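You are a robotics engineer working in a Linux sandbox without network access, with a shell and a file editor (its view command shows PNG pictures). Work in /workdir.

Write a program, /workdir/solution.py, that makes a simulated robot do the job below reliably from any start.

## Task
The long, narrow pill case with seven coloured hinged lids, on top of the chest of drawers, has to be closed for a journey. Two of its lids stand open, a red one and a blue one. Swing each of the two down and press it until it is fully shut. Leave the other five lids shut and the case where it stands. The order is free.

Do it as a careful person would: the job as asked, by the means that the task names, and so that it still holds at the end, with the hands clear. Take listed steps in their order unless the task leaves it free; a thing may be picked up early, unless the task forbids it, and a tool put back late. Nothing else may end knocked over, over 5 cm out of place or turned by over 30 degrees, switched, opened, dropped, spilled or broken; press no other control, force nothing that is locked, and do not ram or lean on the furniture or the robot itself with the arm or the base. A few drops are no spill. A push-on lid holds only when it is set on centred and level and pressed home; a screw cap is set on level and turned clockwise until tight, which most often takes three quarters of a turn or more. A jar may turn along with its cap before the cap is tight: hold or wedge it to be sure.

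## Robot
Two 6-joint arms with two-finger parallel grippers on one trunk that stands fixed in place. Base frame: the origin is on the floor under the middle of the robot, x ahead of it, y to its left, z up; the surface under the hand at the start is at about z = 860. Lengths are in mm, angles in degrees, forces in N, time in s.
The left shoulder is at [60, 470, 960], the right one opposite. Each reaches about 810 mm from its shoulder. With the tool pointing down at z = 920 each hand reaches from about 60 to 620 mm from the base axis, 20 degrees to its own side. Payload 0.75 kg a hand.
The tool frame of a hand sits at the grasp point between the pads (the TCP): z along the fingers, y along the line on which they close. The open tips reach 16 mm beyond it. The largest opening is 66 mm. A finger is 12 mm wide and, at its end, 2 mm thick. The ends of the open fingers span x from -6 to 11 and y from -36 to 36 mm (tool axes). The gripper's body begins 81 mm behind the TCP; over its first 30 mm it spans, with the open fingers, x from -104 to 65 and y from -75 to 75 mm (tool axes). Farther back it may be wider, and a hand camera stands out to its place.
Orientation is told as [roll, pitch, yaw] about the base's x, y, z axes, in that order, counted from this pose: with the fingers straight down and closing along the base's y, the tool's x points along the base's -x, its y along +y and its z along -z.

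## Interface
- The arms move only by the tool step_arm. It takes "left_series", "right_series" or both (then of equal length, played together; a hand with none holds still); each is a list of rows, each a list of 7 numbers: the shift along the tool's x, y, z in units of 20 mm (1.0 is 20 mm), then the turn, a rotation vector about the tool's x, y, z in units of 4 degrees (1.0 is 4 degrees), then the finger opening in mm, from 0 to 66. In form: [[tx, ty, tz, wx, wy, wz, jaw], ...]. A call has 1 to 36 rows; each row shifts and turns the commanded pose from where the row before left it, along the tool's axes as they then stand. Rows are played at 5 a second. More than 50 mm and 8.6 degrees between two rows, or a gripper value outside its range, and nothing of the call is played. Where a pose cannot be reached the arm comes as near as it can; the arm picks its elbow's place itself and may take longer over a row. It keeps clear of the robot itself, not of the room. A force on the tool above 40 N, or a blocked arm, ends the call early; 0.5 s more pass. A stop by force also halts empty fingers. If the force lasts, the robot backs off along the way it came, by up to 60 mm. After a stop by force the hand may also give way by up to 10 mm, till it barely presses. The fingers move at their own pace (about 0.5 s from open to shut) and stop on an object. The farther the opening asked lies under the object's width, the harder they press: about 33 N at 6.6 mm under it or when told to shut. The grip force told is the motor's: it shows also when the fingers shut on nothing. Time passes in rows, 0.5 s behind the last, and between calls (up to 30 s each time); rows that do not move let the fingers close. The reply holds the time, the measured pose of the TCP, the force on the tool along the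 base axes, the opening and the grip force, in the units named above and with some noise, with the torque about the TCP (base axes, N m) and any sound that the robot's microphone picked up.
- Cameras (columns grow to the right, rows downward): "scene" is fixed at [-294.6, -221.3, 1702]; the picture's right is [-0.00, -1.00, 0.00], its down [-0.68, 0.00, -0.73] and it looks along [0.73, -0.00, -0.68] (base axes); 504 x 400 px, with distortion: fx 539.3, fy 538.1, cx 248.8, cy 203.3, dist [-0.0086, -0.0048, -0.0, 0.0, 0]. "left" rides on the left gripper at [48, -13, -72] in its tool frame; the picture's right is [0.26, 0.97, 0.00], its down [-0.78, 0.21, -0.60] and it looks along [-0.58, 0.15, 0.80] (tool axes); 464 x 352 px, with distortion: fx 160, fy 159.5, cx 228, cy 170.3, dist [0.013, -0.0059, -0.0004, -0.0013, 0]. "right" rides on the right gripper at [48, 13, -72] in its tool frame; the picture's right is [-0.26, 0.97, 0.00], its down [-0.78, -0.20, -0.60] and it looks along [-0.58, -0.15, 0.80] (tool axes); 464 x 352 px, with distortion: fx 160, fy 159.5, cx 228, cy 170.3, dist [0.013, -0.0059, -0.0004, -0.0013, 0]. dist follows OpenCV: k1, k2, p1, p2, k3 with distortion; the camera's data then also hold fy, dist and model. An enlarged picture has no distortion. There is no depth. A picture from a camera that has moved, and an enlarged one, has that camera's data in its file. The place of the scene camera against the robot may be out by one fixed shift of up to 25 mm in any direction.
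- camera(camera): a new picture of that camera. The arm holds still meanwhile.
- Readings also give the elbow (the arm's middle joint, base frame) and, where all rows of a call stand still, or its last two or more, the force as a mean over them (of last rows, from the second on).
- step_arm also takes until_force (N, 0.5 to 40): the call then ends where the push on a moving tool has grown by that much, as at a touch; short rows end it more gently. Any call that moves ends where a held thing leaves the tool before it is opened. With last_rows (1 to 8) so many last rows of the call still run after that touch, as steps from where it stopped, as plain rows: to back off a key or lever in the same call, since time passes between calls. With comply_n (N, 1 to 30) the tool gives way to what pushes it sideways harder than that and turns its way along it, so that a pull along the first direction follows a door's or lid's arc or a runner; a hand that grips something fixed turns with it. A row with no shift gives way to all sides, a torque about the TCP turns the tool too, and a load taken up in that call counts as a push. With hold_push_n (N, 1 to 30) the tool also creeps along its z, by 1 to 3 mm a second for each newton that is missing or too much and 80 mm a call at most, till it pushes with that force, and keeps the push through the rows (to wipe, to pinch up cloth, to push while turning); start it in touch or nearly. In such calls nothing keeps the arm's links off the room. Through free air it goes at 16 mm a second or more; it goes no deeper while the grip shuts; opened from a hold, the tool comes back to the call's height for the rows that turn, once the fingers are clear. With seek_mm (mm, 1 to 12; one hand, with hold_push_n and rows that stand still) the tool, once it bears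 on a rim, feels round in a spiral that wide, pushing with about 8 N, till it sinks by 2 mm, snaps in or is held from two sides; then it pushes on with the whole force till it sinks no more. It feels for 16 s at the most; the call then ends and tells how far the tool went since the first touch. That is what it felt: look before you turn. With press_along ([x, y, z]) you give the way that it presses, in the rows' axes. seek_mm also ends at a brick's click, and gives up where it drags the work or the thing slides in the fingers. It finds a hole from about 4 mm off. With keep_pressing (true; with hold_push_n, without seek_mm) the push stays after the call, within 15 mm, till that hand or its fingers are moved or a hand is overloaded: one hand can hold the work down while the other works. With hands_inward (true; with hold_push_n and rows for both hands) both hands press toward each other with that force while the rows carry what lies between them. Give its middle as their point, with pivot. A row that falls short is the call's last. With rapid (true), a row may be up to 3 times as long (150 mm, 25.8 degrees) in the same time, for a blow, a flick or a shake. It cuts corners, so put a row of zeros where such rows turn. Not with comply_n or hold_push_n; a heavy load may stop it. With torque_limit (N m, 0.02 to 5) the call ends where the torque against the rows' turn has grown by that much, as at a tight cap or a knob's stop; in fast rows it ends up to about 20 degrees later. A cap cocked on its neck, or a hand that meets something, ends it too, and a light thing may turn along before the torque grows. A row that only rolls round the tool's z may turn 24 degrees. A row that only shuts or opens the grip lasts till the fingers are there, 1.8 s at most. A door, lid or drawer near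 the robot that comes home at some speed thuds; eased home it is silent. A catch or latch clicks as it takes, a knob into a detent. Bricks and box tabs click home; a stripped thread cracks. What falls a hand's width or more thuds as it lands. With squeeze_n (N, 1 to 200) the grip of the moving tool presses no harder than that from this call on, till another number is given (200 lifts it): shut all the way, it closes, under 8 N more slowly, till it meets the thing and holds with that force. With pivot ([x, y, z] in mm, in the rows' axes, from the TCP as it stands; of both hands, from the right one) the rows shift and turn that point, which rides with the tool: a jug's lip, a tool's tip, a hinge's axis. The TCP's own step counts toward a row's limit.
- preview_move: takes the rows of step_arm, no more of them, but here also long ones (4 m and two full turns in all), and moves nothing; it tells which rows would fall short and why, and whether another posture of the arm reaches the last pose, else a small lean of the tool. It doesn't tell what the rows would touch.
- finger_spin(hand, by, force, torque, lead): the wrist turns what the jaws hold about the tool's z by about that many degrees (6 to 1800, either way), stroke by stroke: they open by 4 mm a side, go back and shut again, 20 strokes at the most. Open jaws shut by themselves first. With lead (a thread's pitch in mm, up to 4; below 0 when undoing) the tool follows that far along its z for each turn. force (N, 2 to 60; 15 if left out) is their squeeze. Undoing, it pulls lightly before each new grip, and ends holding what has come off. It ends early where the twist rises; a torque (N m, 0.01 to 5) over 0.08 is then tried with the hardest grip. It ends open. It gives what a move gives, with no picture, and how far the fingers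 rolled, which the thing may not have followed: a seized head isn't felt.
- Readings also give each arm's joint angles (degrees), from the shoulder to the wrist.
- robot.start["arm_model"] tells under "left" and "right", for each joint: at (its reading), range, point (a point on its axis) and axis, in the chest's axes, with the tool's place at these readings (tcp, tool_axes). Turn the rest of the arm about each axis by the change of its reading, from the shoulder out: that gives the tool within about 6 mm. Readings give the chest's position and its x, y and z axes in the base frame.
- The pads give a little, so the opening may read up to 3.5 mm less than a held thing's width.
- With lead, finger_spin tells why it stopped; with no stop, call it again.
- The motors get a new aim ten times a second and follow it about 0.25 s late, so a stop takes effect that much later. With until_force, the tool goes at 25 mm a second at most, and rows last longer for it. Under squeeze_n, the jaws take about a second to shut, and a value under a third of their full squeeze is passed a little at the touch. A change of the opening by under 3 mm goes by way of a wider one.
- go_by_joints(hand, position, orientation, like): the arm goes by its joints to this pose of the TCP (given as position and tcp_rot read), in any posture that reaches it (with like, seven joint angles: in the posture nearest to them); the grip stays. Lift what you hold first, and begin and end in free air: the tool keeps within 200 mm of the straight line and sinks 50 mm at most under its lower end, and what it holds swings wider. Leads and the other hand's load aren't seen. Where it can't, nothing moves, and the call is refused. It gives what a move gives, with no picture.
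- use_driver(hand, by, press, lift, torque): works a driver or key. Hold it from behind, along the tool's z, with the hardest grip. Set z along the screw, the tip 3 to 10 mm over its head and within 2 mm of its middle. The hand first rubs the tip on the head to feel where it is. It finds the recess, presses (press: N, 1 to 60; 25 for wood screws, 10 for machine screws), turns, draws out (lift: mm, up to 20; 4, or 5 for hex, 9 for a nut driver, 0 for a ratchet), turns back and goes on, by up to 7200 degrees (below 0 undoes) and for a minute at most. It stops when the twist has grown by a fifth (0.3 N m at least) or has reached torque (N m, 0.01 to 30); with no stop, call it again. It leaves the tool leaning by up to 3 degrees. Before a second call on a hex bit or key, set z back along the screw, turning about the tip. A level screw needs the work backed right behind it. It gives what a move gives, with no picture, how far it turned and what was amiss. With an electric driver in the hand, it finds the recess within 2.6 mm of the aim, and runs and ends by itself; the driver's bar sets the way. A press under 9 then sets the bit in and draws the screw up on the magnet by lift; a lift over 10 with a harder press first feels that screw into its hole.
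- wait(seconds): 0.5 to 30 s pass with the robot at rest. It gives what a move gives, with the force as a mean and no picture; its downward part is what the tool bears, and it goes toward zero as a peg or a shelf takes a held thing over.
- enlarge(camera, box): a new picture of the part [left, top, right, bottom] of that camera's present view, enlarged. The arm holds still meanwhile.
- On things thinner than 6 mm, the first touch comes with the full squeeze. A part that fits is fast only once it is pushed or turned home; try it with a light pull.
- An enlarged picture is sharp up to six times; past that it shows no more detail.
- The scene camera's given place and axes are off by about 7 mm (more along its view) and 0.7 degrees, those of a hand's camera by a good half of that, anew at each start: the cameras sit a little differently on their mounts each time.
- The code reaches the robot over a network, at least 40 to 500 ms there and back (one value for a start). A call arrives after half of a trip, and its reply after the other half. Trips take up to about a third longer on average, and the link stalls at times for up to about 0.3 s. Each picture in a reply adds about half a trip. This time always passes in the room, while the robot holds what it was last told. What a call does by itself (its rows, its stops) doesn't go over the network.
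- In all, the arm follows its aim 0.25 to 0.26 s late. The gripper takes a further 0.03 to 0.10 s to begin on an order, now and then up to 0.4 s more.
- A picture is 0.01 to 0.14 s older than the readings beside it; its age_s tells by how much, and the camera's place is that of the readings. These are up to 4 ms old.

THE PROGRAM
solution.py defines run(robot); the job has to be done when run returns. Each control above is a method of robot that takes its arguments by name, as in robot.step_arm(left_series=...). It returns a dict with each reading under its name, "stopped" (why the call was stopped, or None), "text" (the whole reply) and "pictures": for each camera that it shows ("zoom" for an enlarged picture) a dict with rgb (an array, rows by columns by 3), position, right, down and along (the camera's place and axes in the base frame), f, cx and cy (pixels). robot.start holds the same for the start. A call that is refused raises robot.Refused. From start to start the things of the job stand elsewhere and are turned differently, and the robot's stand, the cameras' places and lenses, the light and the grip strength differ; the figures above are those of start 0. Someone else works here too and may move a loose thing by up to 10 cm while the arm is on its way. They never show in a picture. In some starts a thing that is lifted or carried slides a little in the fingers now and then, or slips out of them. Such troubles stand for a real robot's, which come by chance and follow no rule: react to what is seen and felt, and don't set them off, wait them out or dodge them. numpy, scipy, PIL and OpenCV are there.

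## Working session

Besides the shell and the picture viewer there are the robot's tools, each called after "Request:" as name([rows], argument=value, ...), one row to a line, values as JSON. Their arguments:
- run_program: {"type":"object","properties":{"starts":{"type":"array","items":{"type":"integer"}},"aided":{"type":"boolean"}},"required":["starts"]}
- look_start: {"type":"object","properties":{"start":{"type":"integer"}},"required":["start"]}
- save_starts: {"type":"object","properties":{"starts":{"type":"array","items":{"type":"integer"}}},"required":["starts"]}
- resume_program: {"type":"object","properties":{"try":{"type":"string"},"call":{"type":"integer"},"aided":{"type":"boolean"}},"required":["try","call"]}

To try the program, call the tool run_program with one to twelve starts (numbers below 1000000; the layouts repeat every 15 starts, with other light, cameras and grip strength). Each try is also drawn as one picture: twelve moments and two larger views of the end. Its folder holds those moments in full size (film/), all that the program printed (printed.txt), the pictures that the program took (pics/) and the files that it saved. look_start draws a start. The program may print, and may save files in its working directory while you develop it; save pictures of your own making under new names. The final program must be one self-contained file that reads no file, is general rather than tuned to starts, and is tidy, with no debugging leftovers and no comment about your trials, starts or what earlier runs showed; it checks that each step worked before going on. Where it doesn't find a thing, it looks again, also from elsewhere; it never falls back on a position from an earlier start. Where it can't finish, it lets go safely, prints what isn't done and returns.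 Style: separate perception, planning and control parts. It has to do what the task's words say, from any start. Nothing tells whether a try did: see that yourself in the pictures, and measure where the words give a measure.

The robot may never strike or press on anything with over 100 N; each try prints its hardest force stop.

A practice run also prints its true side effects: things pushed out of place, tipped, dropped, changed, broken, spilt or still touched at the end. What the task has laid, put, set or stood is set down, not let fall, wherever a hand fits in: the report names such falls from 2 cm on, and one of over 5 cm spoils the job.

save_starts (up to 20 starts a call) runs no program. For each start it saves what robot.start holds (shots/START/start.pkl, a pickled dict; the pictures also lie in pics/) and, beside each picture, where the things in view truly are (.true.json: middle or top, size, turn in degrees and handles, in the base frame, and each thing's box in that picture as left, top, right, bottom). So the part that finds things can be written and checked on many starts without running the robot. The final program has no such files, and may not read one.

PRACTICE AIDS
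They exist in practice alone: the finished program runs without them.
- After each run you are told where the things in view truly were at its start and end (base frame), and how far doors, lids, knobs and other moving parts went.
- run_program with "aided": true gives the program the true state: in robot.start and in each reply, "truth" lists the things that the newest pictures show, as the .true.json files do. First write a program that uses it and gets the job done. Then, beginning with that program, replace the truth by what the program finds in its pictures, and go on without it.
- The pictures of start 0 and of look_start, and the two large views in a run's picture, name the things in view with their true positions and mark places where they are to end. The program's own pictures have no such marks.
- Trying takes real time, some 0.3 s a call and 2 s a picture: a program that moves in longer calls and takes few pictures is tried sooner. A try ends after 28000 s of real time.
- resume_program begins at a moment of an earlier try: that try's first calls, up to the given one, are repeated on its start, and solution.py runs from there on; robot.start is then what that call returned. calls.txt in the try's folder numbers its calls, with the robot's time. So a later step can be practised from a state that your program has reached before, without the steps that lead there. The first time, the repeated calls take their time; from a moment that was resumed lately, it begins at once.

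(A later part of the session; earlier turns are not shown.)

```bash
cd /workdir; cat src/f_control.py; cat dev/wrap.py dev/an.py
```

```text
# ======================================================================================
# Control: moving the hands, and doing the job
# ======================================================================================

class Trouble(Exception):
    """A step did not work out."""


class Rearranged(Trouble):
    """Things no longer stand where the map has them."""


class Hand:
    """One arm.  Its soft joints trail their aim, so each is led by what it was last seen to trail."""

    MOST_LEAD = np.radians(5)

    def __init__(self, robot, name):
        self.robot, self.name = robot, name
        self.arm = Arm(name, robot.start)
        self.pose = self.aim = self.read(robot.start)
        self.camera = HandCamera(robot.start["pictures"][name], self.pose)
        self.jaw = JAW_OPEN
        self.leads = np.zeros((2, 6))            # for each joint's two ways of turning
        self.ways = np.zeros(6, int)
        self.clicks = 0

    def read(self, reply):
        R = Rotation.from_euler("xyz", reply[f"{self.name}_tcp_rot"], degrees=True).as_matrix()
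        return Pose(R @ TOOL_DOWN, np.array(reply[f"{self.name}_position"], float))

    def play(self, aims):
        """Send the arm through these aims."""
        rows = []
        for aim in aims:
            step = self.aim.inverse() @ aim
            twist = Rotation.from_matrix(step.R).as_rotvec()
            parts = int(max(np.linalg.norm(step.p) / 45, np.degrees(np.linalg.norm(twist)) / 8)) + 1
            for part in range(parts):
                shift = Rotation.from_rotvec(-twist * part / parts).apply(step.p / parts)
                rows.append([*(shift / 20), *(np.degrees(twist) / parts / 4), self.jaw])
            self.aim = aim
        for first in range(0, len(rows), 36):
            reply = self.robot.step_arm(**{f"{self.name}_series": np.array(rows[first:first + 36]).tolist()})
            self.pose = self.read(reply)
            self.clicks += "click" in str(reply.get("heard"))
            if reply["stopped"] or "out of reach" in reply["text"]:
                self.aim = self.pose
                raise Trouble(f"the {self.name} arm stopped: {reply['stopped'] or 'out of reach'}")

    def move(self, *stops, free=True):
        """Go straight through these poses; free tells that nothing will be in the way."""
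        aims, start = [], self.pose
        joints = self.arm.solve(start)[0]
        for stop in stops:
            for wanted in self.arm.solve(self.arm.path(start, stop))[0]:
                change = wrap(wanted - joints)
                self.ways = np.where(np.abs(change) > np.radians(0.08), change > 0, self.ways)
                aims.append(self.arm.tool_at(wanted + self.leads[self.ways, range(6)]))
                joints = wanted
            start = stop
        self.play(aims)
        if self.miss(start) > 45:
            self.aim = self.pose
            raise Trouble(f"the {self.name} arm did not get where it was sent")
        if free:
            trail = wrap(self.arm.solve(self.aim)[0] - self.arm.solve(self.pose)[0])
            self.leads[self.ways, range(6)] = np.clip(trail, -self.MOST_LEAD, self.MOST_LEAD)

    def miss(self, target):
        return np.linalg.norm(fingertip(self.pose) - fingertip(target))

    def settle(self, target, within, tries=4):
        """Move, and correct until the fingertip is that near to its place."""
        for _ in range(tries):
            self.move(target)
            if self.miss(target) < within:
                break

    def rest(self):
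        self.play([self.aim, self.aim])

    def rise(self):
        """Go up to the safe height."""
        if fingertip(self.pose)[2] < SAFE_Z - 15:
            self.move(pose_overhead(self.arm, self.pose) or self.pose.shifted(60 * UP))

    def fly(self, target, jaw):
        """Go to a pose at the safe height, staying up there."""
        self.rise()
        self.jaw = jaw
        self.move(*route(self.arm, self.pose, target))

    def park(self):
        self.fly(parking_pose(self.arm), self.jaw)

    def press(self, home, overtravel):
        """Press straight down on what lies at home until it clicks, or that hard (mm of aim)."""
        before, clicked = self.clicks, False
        for depth in np.arange(-3.0, overtravel + 12, 3.0):
            target = home.shifted(-depth * UP)
            self.move(target, free=False)
            if clicked or fingertip(self.pose)[2] - fingertip(target)[2] > overtravel:
                break
            clicked = self.clicks > before


def sight_case(robot, camera, expected=None):
    """Take a picture and find the case in it, sharpened by an enlarged one; None if it isn't there."""
    whole = Picture(robot.camera(camera=camera)["pictures"][camera])
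    for guess in filter(None, (spot_case(whole), expected)):
        box = case_box(whole, guess)
        if box is None:
            continue
        close = Picture(robot.enlarge(camera=camera, box=box)["pictures"]["zoom"], whole.balance)
        sighting = CaseFitter(close).fit(guess, 14, np.radians(1 if camera == "scene" else 3.5))
        if sighting is not None and sighting.trustworthy():
            sighting.picture = whole
            return sighting
    return None


class Job:
    """Finds the case, maps the room round it and shuts its open lids one by one."""

    PASSES = 8

    def __init__(self, robot):
        self.robot = robot
        self.hands = [Hand(robot, "left"), Hand(robot, "right")]
        self.hand = None                 # the one that does the work
        self.surroundings = self.bearing = self.overview = None
        self.angles = np.zeros(7)
        self.open_lids = list(TASK_LIDS)
        self.strokes = dict.fromkeys(TASK_LIDS, 0)
        self.surveys = 0
        self.way_back = []               # readings that lead up to the safe height, the last one first

    def run(self):
        """Work until both lids are seen to be shut, trying again where a step fails."""
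        setbacks = 0
        for _ in range(self.PASSES):
            try:
                if self.surroundings is None:
                    self.survey()
                for lid in list(self.open_lids):
                    self.shut_lid(lid, setbacks)
                    self.withdraw()
                if not self.open_lids and self.confirm():
                    return
            except (Trouble, self.robot.Refused) as trouble:
                print(f"Trying again: {trouble}")
                setbacks += 1
                if isinstance(trouble, Rearranged) or setbacks % 2 == 0:
                    self.surroundings = None
                self.withdraw()

    def withdraw(self):
        """Go back up the way the hand came."""
        while self.way_back:
            try:
                self.hand.move(self.way_back.pop())
            except (Trouble, self.robot.Refused) as trouble:
                print(f"On the way back: {trouble}")

    def finish(self):
        """Take the hands clear and tell how things stand."""
        self.withdraw()
        try:
            if self.hand:
                self.hand.park()
        except (Trouble, self.robot.Refused) as trouble:
            print(f"While parking: {trouble}")
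        if self.open_lids:
            print("Not done: not seen to be shut: " + ", ".join(f"the {LID_NAMES[lid]} lid" for lid in self.open_lids))
        else:
            print("Done: the red and the blue lid are shut.")

    def look_from(self, hand, tool):
        hand.fly(tool, JAW_OPEN)
        hand.rest()
        return sight_case(self.robot, hand.name)

    def search(self):
        """Look for the case with the hand cameras, over one stretch of the surface after another."""
        for y in (-120, 120, -330, 330, 0):
            hand = self.hands[y <= 0]
            spot = np.array([470.0, y, SURFACE_Z])
            tool, _ = viewpoint(hand.arm, hand.camera, spot + [-120, 0, SURVEY_HEIGHT], spot[None], self.surveys)
            sighting = self.look_from(hand, tool) if tool else None
            hand.park()
            if sighting:
                return sighting
        raise Trouble("the pill case is not to be seen")

    def survey(self):
        """Find the case, look at it from all sides and map what stands round it."""
        self.surveys += 1
        for hand in self.hands:
            hand.rise()
        for hand in self.hands:
            hand.park()
        first = sight_case(self.robot, "scene") or self.search()
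        case = upright([first])
        self.hand = min(self.hands, key=lambda hand: np.linalg.norm(hand.arm.shoulder - case.p))
        seen = {hand: [] for hand in self.hands}
        for hand, tools in self.survey_stations(case):
            for tool in tools:
                sighting = self.look_from(hand, tool)
                if sighting and has_moved(case, sighting):
                    raise Rearranged("the case has been moved")
                if sighting:
                    seen[hand].append(sighting)
                    self.overview = tool
            if hand is not self.hand:
                hand.park()
        own = seen[self.hand]
        if len(own) < 2:
            raise Rearranged("the hand camera did not see the case")
        self.hand.camera.calibrate([sighting.picture for sighting in own])
        sightings = [first, *seen[self.hands[0]], *seen[self.hands[1]]]
        self.angles = lid_angles(sightings)
        self.surroundings = Surroundings(upright(own))
        self.surroundings.carve(sightings)
        self.bearing = Bearing()
        for sighting in own:
            self.check_map(sighting, JAW_OPEN)

    def survey_stations(self, case):
        """For each hand, the idle one first, the poses from which it is to look."""
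        stations = {hand: [] for hand in sorted(self.hands, key=lambda hand: hand is self.hand)}
        for x, y in SURVEY_OFFSETS:
            wish = case.p + [x, y, SURVEY_HEIGHT]
            hands = self.hands if y * self.hand.arm.side < 0 else [self.hand]
            options = [(*viewpoint(hand.arm, hand.camera, wish, case.place(CASE_OUTLINE), self.surveys), hand)
                       for hand in hands]
            tool, _, hand = min(options, key=lambda option: option[1])
            if tool:
                stations[hand].append(tool)
        return stations.items()

    def check_map(self, sighting, jaw):
        if has_moved(self.surroundings.case, sighting):
            raise Rearranged("the case has been moved")
        if self.surveys < 3 and self.surroundings.unexplained(sighting, self.hand.camera, jaw) > 1500:
            raise Rearranged("something near the case has been moved")

    def take_bearing(self):
        """Look at the case from where the hand is; None if it can't be seen."""
        self.hand.rest()
        sighting = sight_case(self.robot, self.hand.name, self.bearing.frame @ self.surroundings.case)
        if sighting:
            self.check_map(sighting, 0.0)
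            self.bearing = Bearing.taken_from(sighting, self.hand.camera, self.surroundings.case)
        return sighting

    def approach(self, stroke):
        """Go down to the stroke's lookout, taking new bearings until the hand is truly there."""
        hand = self.hand
        hand.fly(self.bearing(stroke.entry), 0.0)
        self.way_back.append(hand.pose)
        self.take_bearing()
        for _ in range(3):
            hand.settle(self.bearing(stroke.lookout), 4.0)
            sighting = self.take_bearing()
            if sighting is None:
                raise Trouble("the case is not to be seen from close by")
            there = self.bearing(stroke.lookout)
            if hand.miss(there) < 10 and angle_between(hand.pose.R, there.R) < np.radians(3):
                break
        self.way_back.append(hand.pose)
        return sighting

    def shut_lid(self, lid, seed):
        """Swing one lid down, press it home and look whether it is shut."""
        hand = self.hand
        planner = StrokePlanner(hand.arm, hand.camera, self.surroundings, self.bearing, self.angles, lid)
        stroke = planner.plan(seed + self.strokes[lid])
        if stroke is None:
            raise Trouble(f"no posture reaches the {LID_NAMES[lid]} lid")
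        sighting = self.approach(stroke)
        if sighting.shows_angle(lid):
            self.angles[lid] = sighting.angles[lid]
        way = self.bearing(planner.way(stroke.entry.R[None], stroke.fit)[0])
        if not hand.arm.reaches(way, reserve=0.4).all():
            raise Trouble(f"the {LID_NAMES[lid]} lid is out of this posture's reach")

        hand.move(way[0])
        hand.settle(way[0].shifted(way[3].p - way[1].p), 2.0, tries=2)     # learns the leads for the swing
        hand.settle(way[0], 2.0)
        self.way_back.append(way[0])
        for share in (0.35, 0.7, 1.0):
            target = way[0].shifted(share * (way[1].p - way[0].p))
            hand.settle(target, 2.0, tries=2)
            if hand.miss(target) > 6:
                raise Trouble(f"something is in the way behind the {LID_NAMES[lid]} lid")
        self.way_back[-1] = way[-1]
        self.strokes[lid] += 1
        clicks = hand.clicks
        for index in range(2, len(way.p) - 2):
            hand.settle(way[index], 4.0, tries=2)
        hand.press(way[-2], overtravel=8.0 + 4 * min(self.strokes[lid], 3))

        hand.move(self.way_back.pop(), self.way_back.pop())
        sighting = self.take_bearing()
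        if sighting is None:
            raise Trouble(f"the {LID_NAMES[lid]} lid is not to be seen after pressing it")
        self.angles[lid] = sighting.angles[lid]
        if sighting.shows_shut(lid, hand.clicks > clicks):
            self.open_lids.remove(lid)

    def confirm(self):
        """Look at the whole case once more; lids that stand open go back on the list."""
        sighting = self.look_from(self.hand, self.overview)
        for lid in TASK_LIDS:
            if sighting and sighting.angles[lid] > np.radians(15):
                self.angles[lid] = sighting.angles[lid]
                self.open_lids.append(lid)
        return not self.open_lids


def run(robot):
    job = Job(robot)
    try:
        job.run()
    finally:
        job.finish()


# ---- development logging ----
import pickle as _pk
_LOG=[]
def _plain(x):
    if isinstance(x,(Pose,Fit,Stroke,Bearing)): return (type(x).__name__,{k:_plain(v) for k,v in vars(x).items()})
    if isinstance(x,Sighting): return ('Sighting',{k:_plain(v) for k,v in vars(x).items() if k!='picture'})
    if isinstance(x,(list,tuple)): return [_plain(v) for v in x]
    return x
def _note(tag,**k): _LOG.append((tag,{a:_plain(b) for a,b in k.items()}))
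def _after(cls,name,fn):
    old=getattr(cls,name)
    def new(self,*a,**k):
        r=old(self,*a,**k); fn(self,r,*a,**k); return r
    setattr(cls,name,new)
_after(Hand,'move',lambda h,r,*s,**k:_note('move',hand=h.name,target=s[-1],pose=h.pose,aim=h.aim,free=k.get('free',True),leads=h.leads.copy()))
_after(StrokePlanner,'plan',lambda p,r,*a:_note('plan',lid=p.lid,stroke=r,angles=p.angles.copy(),bearing=p.bearing))
_after(StrokePlanner,'way',lambda p,r,R,f:len(R)==1 and _note('way',lid=p.lid,way=r[0],angles=p.angles.copy()))
_after(Surroundings,'carve',lambda m,r,s:_note('map',case=m.case,heights=m.heights.astype('u1')))
_after(Surroundings,'unexplained',lambda m,r,*a:_note('unexplained',area=r))
_after(HandCamera,'calibrate',lambda c,r,*a:_note('mount',mount=c.mount,told=c.told,ok=c.calibrated))
_after(Job,'take_bearing',lambda j,r:_note('bearing',bearing=j.bearing,ok=r is not None))
_sight=sight_case
def sight_case(robot,camera,expected=None):
    r=_sight(robot,camera,expected); _note('sight',camera=camera,sighting=r,expected=expected); return r
class _Robot:
    def __init__(self,robot): self._r=robot; self.start=robot.start; self.Refused=robot.Refused
    def __getattr__(self,name):
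        def call(**k):
            r=getattr(self._r,name)(**k); _LOG.append(('call',dict(name=name,args=k,reply=r))); return r
        return call
_run=run
def run(robot):
    try: _run(_Robot(robot))
    finally: _pk.dump((robot.start,_LOG),open('log.pkl','wb'))
exec(open('/workdir/dev/lib.py').read())
def un(x):
    if isinstance(x,tuple) and len(x)==2 and isinstance(x[0],str):
        d={k:un(v) for k,v in x[1].items()}
        if x[0]=='Sighting': return Sighting(None,**d)
        return globals()[x[0]](**d)
    return x
def load(d):
    st,L=pickle.load(open(d+'/log.pkl','rb')); return st,[(t,k if t=='call' else {a:un(b) for a,b in k.items()}) for t,k in L]
def report(d,v=0,maps=None):
    s=int(d.split('start')[-1]); st,L=load(d); M=None; out=[]; last=None; way=None; un_=[]; B=Bearing(); plan=None
    arm={h:Arm(h,st) for h in('left','right')}; strokes=[]; cur=None; fails=0; odd=set()
    for i,(t,k) in enumerate(L):
        if t=='call' and 'text' in k['reply']:
            r=k['reply']
            for l in r['text'].split('\n'):
                if not l.startswith(('left','right','time','chest','taken','heard: click')) and 'times; it has' not in l: odd.add(l[:150])
            if r.get('heard') and cur is not None: cur['heard'].append((r['heard'],len(cur['press'])))
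            if k['name']=='step_arm' and cur is not None and 'right_wrist_force' in r: cur['fz']=r['right_wrist_force'][2]
        if t=='mount': out.append('mount %s %s'%(k['ok'],k['mount'].p-k['told'].p))
        if t=='unexplained': un_.append(int(k['area']))
        if t=='sight':
            fails+=k['sighting'] is None
            if k['sighting'] is not None:
                last=k['sighting']
                if v: print('sight',k['camera'],np.degrees(last.angles[[0,4]]),np.degrees(last.spread[[0,4]]),last.support)
                if cur is not None and cur['press'] and 'after' not in cur: cur['after']=np.degrees(last.angles[cur['lid']]).round(1)
            elif v: print('sight',k['camera'],None)
        if t=='map':
            M=Surroundings(k['case']); M.heights=k['heights'].astype(int); TM=TrueMap(s,k['case'])
            near=np.linalg.norm(M.ground-M.case.p,axis=-1)<200
            under=ndimage.binary_opening((TM.heights>M.heights+3)&near,np.ones((2,2)))
            out.append('map off %s under %d'%((M.case.p-truecase(s).p)[:2].round(),under.sum()))
            if maps is not None:
                Q=Surroundings(truecase(s)); c=M.cells((M.case@truecase(s).inverse()).place(Q.ground))
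                Q.heights=ndimage.map_coordinates(M.heights,[c[...,0],c[...,1]],order=0,mode='nearest'); im=show_heights(Q,s); cv2.putText(im,f'{s} L{s%15}',(5,20),0,.7,(255,255,255),2); maps.append(im)
        if t=='plan':
            plan=k; cur=dict(lid=k['lid'],err=[],press=[],heard=[],shift=[],way=None,gap=[]); strokes.append(cur); B=k['bearing']; cur['plan']=k
        if t=='bearing' and cur is not None and k['ok']:
            if plan['stroke'] is not None:
                a,b=B(plan['stroke'].lookout),k['bearing'](plan['stroke'].lookout); cur['shift'].append('%.0f/%.0f'%(np.linalg.norm(fingertip(a)-fingertip(b)),np.degrees(angle_between(a.R,b.R))))
            B=k['bearing']
        if t=='way': cur['way']=k['way']; cur['angle']=np.degrees(k['angles'][k['lid']]); cur['B']=B
        if t=='move' and cur is not None and cur['way'] is not None and 'after' not in cur:
            Bc=cur['B']; hinge=Bc.frame@M.case@lid_frame(cur['lid'],0); tip=lambda P: hinge.inverse().place(fingertip(P)[None])[0]
            true=Bc.frame.inverse()@Pose(Bc.twist.T@k['pose'].R,k['pose'].p); c,r=arm[k['hand']].spheres(true,0.); g=TM.distance(c)-r; cur['gap'].append((g[r<13].min(),g[r>=13].min()))
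            if v: print('  ',tip(k['target']),tip(k['pose']),tip(k['pose'])-tip(k['target']),'' if k['free'] else 'press fz %.0f'%cur['fz'],np.degrees(k['leads'][:,1]))
            if not k['free']: cur['press'].append((tip(k['pose']),tip(k['target']),cur['fz']))
            elif not cur['press'] and tip(k['target'])[2]<45: cur['err'].append(tip(k['pose'])-tip(k['target']))
    print(f'== {s} L{s%15}','; '.join(out),'unexpl',max(un_ or [0]),'nosight',fails,*odd)
    for c in strokes:
        S=c['plan']['stroke']
        if c['way'] is None or not c['press']: print('  lid',c['lid'],'no stroke',c['shift']); continue
        R=M.case.R.T@S.entry.R; ed=(finger_corners(30)-finger_corners(0))@R.T; e=np.array(c['err'])
        print('  lid%d a%.0f tilt %.0f over %.0f gap%g/%g shift %s err z%+.0f..%+.0f x%.0f truegap %s end %s by %.0f fz %.0f/%d %s after %s'%(c['lid'],c['angle'],np.degrees(np.arccos(min(1,-R[2,2]))),np.degrees(np.arctan2(-ed[:,1],ed[:,2]).max()),S.fit.gap,S.fit.aside,','.join(c['shift']),e[:,2].min(),e[:,2].max(),np.abs(e[:,0]).max(),np.min(c['gap'],0).round(),c['press'][-1][0].round(),c['press'][-1][0][2]-c['press'][-1][1][2],c['press'][-1][2],len(c['press']),c['heard'],c.get('after')))
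if __name__=='__main__':
    v='-v' in sys.argv; maps=[] if '-m' in sys.argv else None
    for a in sys.argv[1:]:
        if a[0]!='-':
            for d in sorted(glob.glob(f'/workdir/runs/{a}*')): report(d,v,maps)
    if maps: mont(maps,n=4,W=400,H=400)
```

```bash
cd /workdir; cat dev/lib.py dev/t4.py dev/t5.py dev/t6.py; ls runs/008_start12 runs/008_start12/film; cat runs/008_start12/printed.txt
```

```text
import sys,pickle,json,glob,os,time
import numpy as np
np.set_printoptions(precision=1,suppress=True,linewidth=200)
for _f in sorted(glob.glob('/workdir/src/*.py')): exec(compile(open(_f).read(),_f,'exec'))
LAY={0:(449,-209,-50.6),1:(459,-188,-21.6),2:(419,-98,102.1),3:(542,-63,-14.4),4:(453,-140,147.4),5:(483,-198,4.5),6:(441,-165,-175),7:(371,-104,3.4),8:(487,-124,-10.4),9:(403,-50,10.2),10:(400,-81,-179.5),11:(494,-169,177.1),12:(536,-162,-68.8),13:(422,-124,-134.7)}
def truecase(s):
    x,y,a=LAY[s%15]; return Pose(turn_z(np.radians(a)),np.array([x,y,860.]))
def rd(r,h): return Pose(Rotation.from_euler('xyz',r[h+'_tcp_rot'],degrees=True).as_matrix()@TOOL_DOWN,np.array(r[h+'_position'],float))
def rv(R): return np.degrees(Rotation.from_matrix(R).as_rotvec())
def fitim(im,W=464,H=352):
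    k=min(W/im.shape[1],H/im.shape[0]); im=cv2.resize(im,None,fx=k,fy=k); o=np.zeros((H,W,3),'u1'); o[:im.shape[0],:im.shape[1]]=im[:H,:W]; return o
def mont(ims,fn='/workdir/pics/m0.png',n=4,W=464,H=352):
    ims=[fitim(i,W,H) for i in ims]
    while len(ims)%n: ims.append(ims[0]*0)
    cv2.imwrite(fn,np.vstack([np.hstack(ims[i:i+n]) for i in range(0,len(ims),n)]))
def draw(s,txt='',crop=True):
    p=s.picture; k=3; im=cv2.resize(p.rgb[:,:,::-1].astype('u1'),None,fx=k,fy=k,interpolation=cv2.INTER_CUBIC)
    for l in range(7):
        pts,_=lid_rim(l,s.angles,s.camera.p)
        for u in p.project((s.case@lid_frame(l,s.angles[l])).place(pts)):
            if np.isfinite(u).all(): cv2.circle(im,tuple(((u+.5)*k-.5).round().astype(int)),2,(255,255,255),-1)
    if crop:
        u=p.project(s.case.place(CASE_OUTLINE))*k; a=np.maximum(np.nanmin(u,0)-20,0).astype(int); b=(np.nanmax(u,0)+20).astype(int)
        if (b-a>10).all() and (a<im.shape[1::-1]).all(): im=im[a[1]:b[1],a[0]:b[0]]
    im=fitim(im); cv2.putText(im,txt,(3,18),0,.55,(0,255,255),1); return im
def sightings(s,run='006'):
    L,_,_=pickle.load(open(f'/workdir/runs/{run}_start{s}/log.pkl','rb')); out=[]
    for t,r,c in L[1:]:
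        for k,d in r.get('pictures',{}).items():
            if k!='zoom': full=Picture(d); g=spot_case(full); name=k; continue
            if g is None: continue
            S=CaseFitter(Picture(d,full.balance)).fit(g,12)
            if S is None: continue
            S.picture=full; out.append((t,name,S))
    return L[0][1],out
OFF={**{k:(0,0) for k in(1,4,5,9,11,12,13)},**{k:(0,50) for k in(2,6,7,8,10)},0:(50,-50),3:(50,50)}
def true_heights(s,xy):
    """true heights above the surface at xy (...,2)"""
    q=xy-np.array(OFF[s%15]); H=np.zeros(xy.shape[:-1])
    def cyl(x,y,r,h): np.maximum(H,h*(np.hypot(q[...,0]-x,q[...,1]-y)<=r),out=H)
    def bar(x,y,a,r0,r1,w,h):
        d=q-[x,y]; u=d@[np.cos(np.radians(a)),np.sin(np.radians(a))]; v=d@[-np.sin(np.radians(a)),np.cos(np.radians(a))]
        np.maximum(H,h*((u>=r0)&(u<=r1)&(np.abs(v)<=w)),out=H)
    cyl(394.4,-317.8,43,62); bar(390,-330,-110,0,56,4,55)
    cyl(403.5,97.9,39,95); bar(410,80,-70,0,58,6,82); cyl(589.5,46.5,39,95); bar(580,30,-120,0,58,6,82)
    cyl(570,-310,32,165); cyl(570,-310,26,185); cyl(570,-310,16,216); cyl(459.7,-476.5,38,100); cyl(630,-460,40,90)
    bar(640,-150,0,-37,37,37,113); bar(640,-150,0,-41,41,41,116); cyl(540,316,80,240)
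    H[q[...,0]>735]=400
    return H
def show_heights(M,s,k=3):
    H=M.heights*M.CELL; T=true_heights(s,M.ground[...,:2])
    im=cv2.applyColorMap(np.clip(H,0,255).astype('u1'),cv2.COLORMAP_TURBO); im[H==0]=(60,60,60)
    im[(T>H+6)&(T<300)]=(255,0,255)
    im=cv2.resize(im[::-1,::-1],None,fx=k,fy=k,interpolation=0); T=cv2.resize(T[::-1,::-1],None,fx=k,fy=k,interpolation=0)
    im[cv2.morphologyEx(T.astype('f4'),cv2.MORPH_GRADIENT,np.ones((2,2)))>0]=255
    for l in range(7):
        c=(len(M.ground)-1-M.cells((M.case@lid_frame(l,np.radians(110)*(l in(0,4)))).place(LID_BOX))[:,1::-1]+.5)*k
        cv2.polylines(im,[cv2.convexHull(c.astype('i4'))],True,(0,0,0))
    return im

class TrueMap(Surroundings):
    def __init__(self,s,case=None):
        super().__init__(case or truecase(s))
        T=truecase(s)@self.case.inverse()
        self.heights=np.minimum(np.ceil(true_heights(s,T.place(self.ground)[...,:2])/self.CELL),self.LEVELS+17).astype(int)
        solid=np.arange(self.LEVELS+18)<self.heights[...,None]
        self.room=self.CELL*np.where(solid,.5-ndimage.distance_transform_edt(solid),ndimage.distance_transform_edt(~solid)-.5)
def describe(pl,S,TM=None):
    w=pl.way(S.entry.R[None],S.fit)[0]; S.hover,S.swing,S.home,S.leave=w[0],w[1:-2],w[-2],w[-1]
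    R=pl.case.R.T@S.hover.R; al=R[:,2]; ed=(finger_corners(30)-finger_corners(0))@R.T
    def g(tools,m):
        old=pl.surroundings; pl.surroundings=m; a,r=pl.gaps(tools); pl.surroundings=old; a=a.min(0); return '%d/%d'%(a[r<13].min(),a[r>=13].min())
    def seg(a,b): return a.shifted(np.linspace(0,1,8)[:,None]*(b.p-a.p))
    W=[S.swing,seg(S.hover,S.swing[0]),seg(S.home,S.leave)]; W=Pose(np.concatenate([w.R for w in W]),np.concatenate([w.p for w in W]))
    A=[seg(S.entry,S.lookout),seg(S.lookout,S.hover),seg(S.leave,S.lookout)]; A=Pose(np.concatenate([w.R for w in A]),np.concatenate([w.p for w in A]))
    tip=lambda t: pl.hinge.inverse().place(fingertip(t)[None])[0].round()
    return 'lid%d tilt %d over %d yaw %d start %s look %s n=%d entry n=%d gaps %s app %s'%(pl.lid,np.degrees(np.arccos(min(1,-al[2]))+.005),np.degrees(np.arctan2(-ed[:,1],ed[:,2]).max()),np.degrees(yaw_of(R)),tip(S.swing[0]),tip(S.lookout),pl.lids_shown(S.lookout[None]).sum(),pl.lids_shown(S.entry[None]).sum(),g(W,pl.surroundings),g(A,pl.surroundings))+(' TRUE %s app %s'%(g(W,TM),g(A,TM)) if TM else '')
exec(open('/workdir/dev/lib.py').read())
st=pickle.load(open('/workdir/shots/1/start.pkl','rb'))
arm=Arm('right',st); cam=HandCamera(st['pictures']['right'],rd(st,'right'))
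P=rd(st,'right'); Q=arm.tool_at(arm.solve(P)[0]); print(Q.p-P.p,rv(Q.R.T@P.R))
for s in (map(int,sys.argv[1:]) if sys.argv[1:] else range(14)):
    M=TrueMap(s); ang=np.radians([110,0,0,0,110,0,0.])
    for lid in (0,4):
        t0=time.time(); pl=StrokePlanner(arm,cam,M,Bearing(),ang,lid); S=pl.plan()
        print(s,describe(pl,S) if S else None,'%.1fs'%(time.time()-t0)); ang[lid]=0
exec(open('/workdir/dev/an.py').read().split("if __name__")[0])
ims=[]
for d in sys.argv[1:]:
    st,L=load(glob.glob(f'/workdir/runs/{d}')[0])
    for i,(t,k) in enumerate(L):
        if t=='sight' and k['sighting'] is None:
            j=i-1
            while L[j][0]=='call' and L[j][1]['name']=='enlarge': j-=1
            whole=Picture(L[j][1]['reply']['pictures'][k['camera']]); g=spot_case(whole)
            ims.append(whole.rgb[:,:,::-1].astype('u1'))
            for m,guess in zip(range(j+1,i),filter(None,(g,k['expected']))):
                P=Picture(L[m][1]['reply']['pictures']['zoom'],whole.balance); S=CaseFitter(P).fit(guess,14,np.radians(3.5))
                print(d,i,k['camera'],'spot' if guess is g else 'exp',guess.p,None if S is None else (S.support,S.levelled().p,rv(S.case.R)))
                if S and m==i-1: ims.append(draw(S,d))
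if ims: mont(ims,n=3)
exec(open('/workdir/dev/an.py').read().split("if __name__")[0])
np.set_printoptions(precision=2)
st,L=load(glob.glob(f'/workdir/runs/{sys.argv[1]}')[0]); A=Arm('right',st); print(A.upper,A.fore,A.hand)
n=0; prev=None; on=False; cnt=0
for t,k in L:
    if t=='way': n+=1; on=n==int(sys.argv[2])
    if t=='call' and 'right_joint angles' in k['reply']: jr=np.array(k['reply']['right_joint angles'])[[0,1,3,4,5,6]]; F=k['reply']['right_wrist_force']
    if t=='move' and k['hand']=='right':
        q=np.degrees(A.solve(k['pose'])[0]); a=np.degrees(A.solve(k['aim'])[0]); w=np.degrees(A.solve(k['target'])[0])
        if on and prev is not None and cnt<int(sys.argv[3]): cnt+=1; print('dq',(q-prev[0])[[0,1,2,4]],'dread',(jr-prev[1])[[1,2]],'lead',(a-q)[[0,1,2,4]],'err',(q-w)[[1,2]],np.round(F))
        prev=q,jr
print(q)
runs/008_start12:
calls.txt
film
film.png
log.pkl
pics
printed.txt
solution.py

runs/008_start12/film:
00_0s.png
01_17s.png
02_36s.png
03_70s.png
04_88s.png
05_107s.png
06_128s.png
07_150s.png
08_177s.png
09_219s.png
10_267s.png
11_310s.png
Trying again: something is in the way behind the blue lid
Trying again: the blue lid is not to be seen after pressing it
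Done: the red and the blue lid are shut.
```

```bash
cd /workdir; python dev/an.py 008 -m; python dev/an.py 008_start12 -v | grep -v '^sight' | head -150
```

```text
== 0 L0 mount True [-6.7 -2.5 -0.2]; map off [ 3. -3.] under 0 unexpl 0 nosight 0
  lid0 a111 tilt 0 over 17 gap8/0 shift 5/2,4/1,1/0 err z-1..+1 x1 truegap [66. 68.] end [ -0. -32.   3.] by 1 fz 9/2 [('click', 0)] after -0.5
  lid4 a109 tilt 0 over 17 gap8/0 shift 8/2,6/1,0/0 err z-3..+2 x1 truegap [59. 63.] end [  0. -32.   4.] by 2 fz -2/2 [('click', 0)] after -2.7
== 11 L11 mount True [-4.7  0.9  1.8]; map off [4. 5.] under 199 unexpl 1104 nosight 0
  lid0 a111 tilt 35 over 26 gap8/0 shift 5/2,7/1,1/0 err z-1..+1 x1 truegap [21. 17.] end [ -1. -32.   4.] by 2 fz 10/2 [('click', 0)] after -0.5
  lid4 a111 tilt 5 over 16 gap8/0 shift 6/1,2/1,1/0 err z-2..+4 x3 truegap [55. 21.] end [  2. -32.   3.] by 1 fz 1/2 [('click', 0)] after -0.9
== 12 L12 mount True [-6.6 -2.8  1.9]; map off [2. 5.] under 25; mount True [-6.5 -2.6  1.5]; map off [-10.  -5.] under 218 unexpl 656 nosight 1
  lid0 a109 tilt 25 over 41 gap8/0 shift 3/3,7/1,1/1 err z-3..+1 x2 truegap [20. 33.] end [  0. -31.   6.] by 4 fz 7/2 [('click', 0)] after 0.4
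  lid 4 no stroke ['4/2', '2/1']
  lid4 a110 tilt 30 over 43 gap3.5/-7 shift 2/1,3/1 err z-7..+5 x2 truegap [ 4. 35.] end [  0. -31.   5.] by 3 fz 3/2 [('click', 0)] after 0.1
  lid4 a0 tilt 10 over 27 gap8/0 shift 14/2,13/3,2/1,2/0 err z-1..+2 x1 truegap [36. 19.] end [  0. -30.   2.] by 18 fz 25/8 [] after -3.8
== 3 L3 mount True [ 2.3  4.1 -7.4]; map off [10.  1.] under 4 unexpl 304 nosight 0
  lid0 a110 tilt 30 over 36 gap8/0 shift 15/2,3/1,2/0 err z-5..+4 x1 truegap [42. 58.] end [  1. -30.   7.] by 15 fz 17/5 [('click', 0)] after 1.0
  lid4 a107 tilt 35 over 45 gap5/-7 shift 13/2,6/1,5/2 err z-6..+2 x2 truegap [42. 60.] end [  0. -30.   6.] by 14 fz 13/5 [('click', 0)] after 0.3
== 6 L6 mount True [-6.4 -1.5 11.1]; map off [-2.  6.] under 14 unexpl 0 nosight 0
  lid0 a111 tilt 20 over 29 gap5/7 shift 2/1,1/1,2/1 err z-1..+2 x1 truegap [24. 22.] end [ -3. -33.   6.] by 13 fz 20/5 [('click', 0)] after 2.0
  lid4 a112 tilt 0 over 22 gap5/-7 shift 9/2,6/1,1/0 err z-1..+2 x1 truegap [ 7. 48.] end [ -1. -34.   4.] by 2 fz 12/2 [('click', 0)] after -0.9
== 9 L9 mount True [ 2.1  0.6 -8.9]; map off [5. 5.] under 0; mount True [ 2.3  0.3 -9.4]; map off [4. 2.] under 10 unexpl 0 nosight 2
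  lid0 a110 tilt 0 over 17 gap8/0 shift 12/3,3/2,1/0 err z-2..+2 x2 truegap [64. 49.] end [  1. -33.   2.] by 0 fz 10/2 [('click', 0)] after -2.5
  lid 4 no stroke ['3/2']
  lid 4 no stroke ['1/0']
  lid4 a105 tilt 15 over 24 gap5/0 shift 6/3,4/2,0/0 err z-3..+3 x2 truegap [10. 54.] end [  1. -33.   5.] by 3 fz 6/2 [('click', 0)] after 0.3
   [ 9.9 25.5 68.5] [11.6 23.5 62.8] [ 1.7 -2.  -5.7]  [-2.1  0.4]
   [ 9.9  5.9 70.5] [ 7.6  5.  70.5] [-2.3 -0.9  0. ]  [-2.   0.4]
   [ 9.9  5.9 70.5] [ 8.1  4.4 71.5] [-1.8 -1.5  1. ]  [-2.   0.7]
   [ 9.9 25.5 68.5] [ 9.5 25.9 67.6] [-0.4  0.4 -0.9]  [-2.   0.6]
   [ 6.6 31.3 54.2] [ 7.5 32.9 55. ] [1.  1.6 0.8]  [-2.   0.5]
   [ 6.6 31.3 54.2] [ 7.2 33.  54.4] [0.6 1.7 0.2]  [-2.2  0.5]
   [ 3.2 37.  39.9] [ 2.3 38.3 37.8] [-0.9  1.2 -2.1]  [-2.2  0.2]
   [ 3.2 37.  39.9] [ 3.6 35.4 36.9] [ 0.4 -1.6 -3. ]  [-2.5  0.2]
   [ 0.4 42.  27.7] [ 1.8 41.7 29. ] [ 1.4 -0.3  1.3]  [-2.5  0.1]
   [ 0.4 32.2 28.7] [ 0.7 31.9 28.3] [ 0.3 -0.3 -0.4]  [-2.4  0.1]
   [ 0.4 22.3 29.7] [ 0.3 22.9 31. ] [-0.1  0.5  1.3]  [-2.4  0.1]
   [ 0.4 12.5 30.7] [-0.5 12.2 31.4] [-0.9 -0.3  0.7]  [-2.3  0.1]
   [ 0.4  2.7 31.7] [ 0.2  3.  32. ] [-0.2  0.3  0.3]  [-2.2  0.1]
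   [ 0.4 -4.7 31.2] [ 0.4 -4.7 31.8] [-0.   0.   0.6]  [-2.2  0.1]
   [  0.4 -11.6  29.5] [  2.  -11.7  30. ] [ 1.6 -0.1  0.5]  [-2.   0.1]
   [  0.4 -17.9  26.3] [  0.6 -18.8  26.3] [ 0.2 -0.9 -0.1]  [-1.9  0.1]
   [  0.4 -23.5  21.8] [  0.4 -22.9  22.3] [-0.   0.6  0.5]  [-1.9  0.1]
   [  0.4 -27.9  16. ] [ -1.  -28.5  16.6] [-1.4 -0.5  0.5]  [-2.   0.1]
   [  0.4 -31.    9.4] [ -0.2 -31.2   9.4] [-0.6 -0.2  0.1]  [-1.9  0.1]
   [  0.4 -31.3   5. ] [  0.4 -31.2   6.9] [-0.   0.1  1.9] press fz 5 [-1.9  0.1]
   [  0.4 -31.3   2. ] [  0.2 -30.6   5.9] [-0.2  0.7  3.8] press fz 7 [-1.9  0.1]
   [ 62.1 -15.5 119.4] [ 60.9 -17.7 120. ] [-1.2 -2.3  0.6]  [-1.9  0.7]
   [-22.7  16.7  72.6] [-22.9  15.2  75. ] [-0.3 -1.4  2.4]  [-2.   0.4]
   [-19.2   1.9  74.6] [-19.    1.8  71.8] [ 0.2 -0.1 -2.9]  [-2.5  0.4]
   [-19.2   1.9  74.6] [-19.5   1.7  75.4] [-0.3 -0.2  0.8]  [-2.3  0.4]
   [-22.7  16.7  72.6] [-22.8  17.3  71.5] [-0.2  0.7 -1.2]  [-2.3  0.5]
   [-17.1  22.3  59. ] [-16.9  21.9  53.5] [ 0.2 -0.3 -5.5]  [-2.3  0.4]
   [-17.1  22.3  59. ] [-15.9  23.4  65.8] [1.2 1.2 6.8]  [-2.4  0.4]
   [-22.7  16.7  72.6] [-24.4  20.1  75.3] [-1.8  3.4  2.7]  [-2.4  0.4]
   [ -2.9 -14.  123.7] [ -5.  -15.5 125.9] [-2.2 -1.5  2.2]  [-2.   0.4]
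   [-63.8 -85.3 234.4] [-63.6 -86.9 229.5] [ 0.2 -1.6 -4.9]  [-2.   0.5]
   [-22.6  16.8  72.6] [-20.2  18.6  72. ] [ 2.4  1.8 -0.6]  [-1.6  0.3]
   [-19.1   2.   74.6] [-20.1   5.8  72.1] [-1.   3.9 -2.5]  [-2.7  0.3]
   [-19.1   2.   74.6] [-19.3   0.3  75. ] [-0.1 -1.7  0.4]  [-2.3  0.3]
   [-22.6  16.8  72.6] [-22.6  14.2  70.7] [ 0.  -2.6 -2. ]  [-2.3  0.5]
   [-22.6  16.8  72.6] [-21.4  18.   72.4] [ 1.2  1.2 -0.2]  [-2.3  0.2]
   [-17.1  22.4  59. ] [-16.6  22.4  57.8] [ 0.4 -0.  -1.2]  [-2.3  0.1]
   [-11.5  27.9  45.3] [-12.2  26.8  45.5] [-0.7 -1.1  0.2]  [-2.3  0.2]
   [-6.7 32.7 33.6] [-8.1 32.8 34. ] [-1.4  0.1  0.4]  [-2.3  0.2]
   [-5.  25.3 34.6] [-3.9 27.  34.7] [1.1 1.7 0.1]  [-2.6  0.2]
   [-3.2 17.9 35.6] [-2.8 18.5 37.5] [0.4 0.6 1.9]  [-2.4  0.2]
   [-1.5 10.5 36.6] [-3.6 10.4 41.3] [-2.1 -0.1  4.6]  [-1.8  0.2]
   [-1.5 10.5 36.6] [-1.9 12.  39.6] [-0.4  1.5  3. ]  [-1.8  0.2]
   [ 0.3  3.1 37.6] [-1.7  3.6 41.4] [-2.   0.5  3.8]  [-1.8  0.2]
   [ 0.3  3.1 37.6] [-1.9  2.3 41.8] [-2.2 -0.8  4.1]  [-1.   0.2]
   [ 0.3 -5.3 37.1] [-1.4 -6.8 39.6] [-1.7 -1.5  2.6]  [-0.4  0.2]
   [  0.3 -13.   34. ] [  1.5 -14.3  28.4] [ 1.2 -1.4 -5.6]  [-1.1  0.2]
   [  0.3 -13.   34. ] [  2.3 -13.7  26.7] [ 2.  -0.8 -7.3]  [-1.9  0.2]
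   [  0.3 -19.5  29.4] [  1.2 -18.5  27.9] [ 1.   1.1 -1.5]  [-2.2  0.2]
   [  0.3 -24.8  23.6] [  0.7 -25.5  24.4] [ 0.4 -0.7  0.8]  [-1.9  0.2]
   [  0.3 -28.5  16.9] [ -0.3 -28.7  17.8] [-0.6 -0.1  0.9]  [-1.8  0.2]
   [  0.3 -30.6   9.7] [  1.2 -30.9   9.9] [ 0.9 -0.2  0.2]  [-1.8  0.4]
   [  0.3 -30.9   5.4] [  0.9 -31.4   7.7] [ 0.6 -0.5  2.4] press fz 4 [-1.8  0.4]
   [  0.3 -30.9   2.4] [  0.3 -31.    5.4] [ 0.  -0.1  3.1] press fz 3 [-1.8  0.4]
   [ -2.8 -10.3 127.3] [  2.3 -11.  125.2] [ 5.1 -0.7 -2.2]  [-1.8  0.7]
   [-61.4 -89.9 239.8] [-64.5 -89.2 241.1] [-3.2  0.8  1.4]  [-2.3  0.7]
   [-670.   -65.5  236.1] [-673.9  -68.5  237.4] [-3.9 -3.   1.3]  [0.8 0.8]
   [ 132.4 -374.8  236.1] [ 131.1 -376.6  242.7] [-1.3 -1.8  6.6]  [-0.8  0.7]
   [ -5.  -23.8  71.6] [ -4.4 -24.8  70.2] [ 0.7 -1.  -1.5]  [-2.2  0.2]
   [ -5.  -28.7  67.5] [ -4.8 -28.3  63.9] [ 0.2  0.3 -3.5]  [-2.2  0.2]
   [ -5.  -28.7  67.5] [ -4.5 -27.3  71.6] [0.6 1.4 4.1]  [-2.2  0.2]
   [ -5.  -23.8  71.6] [ -5.5 -24.5  67.9] [-0.4 -0.7 -3.8]  [-2.2  0.4]
   [ -5.  -23.8  71.6] [ -4.6 -23.5  71.8] [0.4 0.3 0.2]  [-2.2  0.3]
   [ -3.1 -21.9  56.1] [ -2.4 -22.8  56.1] [ 0.7 -0.9 -0. ]  [-2.2  0.2]
   [ -1.2 -19.9  40.6] [ -0.9 -20.3  40. ] [ 0.3 -0.4 -0.6]  [-2.2  0.1]
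   [  0.5 -18.3  27.3] [ -0.4 -18.8  27.1] [-0.9 -0.5 -0.3]  [-2.2  0.5]
   [  0.5 -20.8  25.4] [  0.8 -19.8  27.8] [0.3 1.  2.4]  [-2.1  0.5]
   [  0.5 -23.2  23.2] [  1.9 -23.   23.9] [1.4 0.1 0.7]  [-2.   0.5]
   [  0.5 -25.3  20.7] [  1.5 -25.   19.9] [ 1.   0.3 -0.8]  [-2.   0.5]
   [  0.5 -27.1  18.1] [  0.7 -27.1  19.1] [0.2 0.  1. ]  [-2.   0.5]
   [  0.5 -28.7  15.3] [  0.3 -28.6  14.1] [-0.2  0.1 -1.2]  [-2.   0.5]
   [  0.5 -30.   12.4] [  0.3 -29.5  13.1] [-0.2  0.5  0.6]  [-2.1  0.5]
   [  0.5 -31.1   9.4] [  0.6 -31.5   8.6] [ 0.1 -0.4 -0.8]  [-2.1  0.5]
   [  0.5 -31.4   5. ] [  0.3 -32.    4.5] [-0.2 -0.6 -0.5] press fz 7 [-2.1  0.5]
   [  0.5 -31.4   2. ] [  0.8 -31.8   2.7] [ 0.3 -0.5  0.7] press fz 8 [-2.1  0.5]
   [  0.5 -31.4  -1. ] [  0.7 -31.6   2.4] [ 0.2 -0.2  3.4] press fz 12 [-2.1  0.5]
   [  0.5 -31.4  -4. ] [  0.6 -31.2   2.1] [0.1 0.1 6.1] press fz 17 [-2.1  0.5]
   [  0.5 -31.4  -7. ] [  0.5 -30.9   2.2] [0.  0.5 9.1] press fz 19 [-2.1  0.5]
   [  0.5 -31.4 -10. ] [  0.4 -30.5   2.1] [-0.1  0.9 12.1] press fz 22 [-2.1  0.5]
   [  0.5 -31.4 -13. ] [  0.2 -30.1   2.1] [-0.3  1.3 15.1] press fz 23 [-2.1  0.5]
   [  0.5 -31.4 -16. ] [  0.  -29.5   2. ] [-0.4  1.8 18. ] press fz 25 [-2.1  0.5]
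   [ -1.5 -62.6  81.4] [ -0.9 -62.1  84.8] [0.6 0.5 3.4]  [-2.   0.5]
== 12 L12 mount True [-6.6 -2.8  1.9]; map off [2. 5.] under 25; mount True [-6.5 -2.6  1.5]; map off [-10.  -5.] under 218 unexpl 656 nosight 1
  lid0 a109 tilt 25 over 41 gap8/0 shift 3/3,7/1,1/1 err z-3..+1 x2 truegap [20. 33.] end [  0. -31.   6.] by 4 fz 7/2 [('click', 0)] after 0.4
  lid 4 no stroke ['4/2', '2/1']
  lid4 a110 tilt 30 over 43 gap3.5/-7 shift 2/1,3/1 err z-7..+5 x2 truegap [ 4. 35.] end [  0. -31.   5.] by 3 fz 3/2 [('click', 0)] after 0.1
  lid4 a0 tilt 10 over 27 gap8/0 shift 14/2,13/3,2/1,2/0 err z-1..+2 x1 truegap [36. 19.] end [  0. -30.   2.] by 18 fz 25/8 [] after -3.8
```

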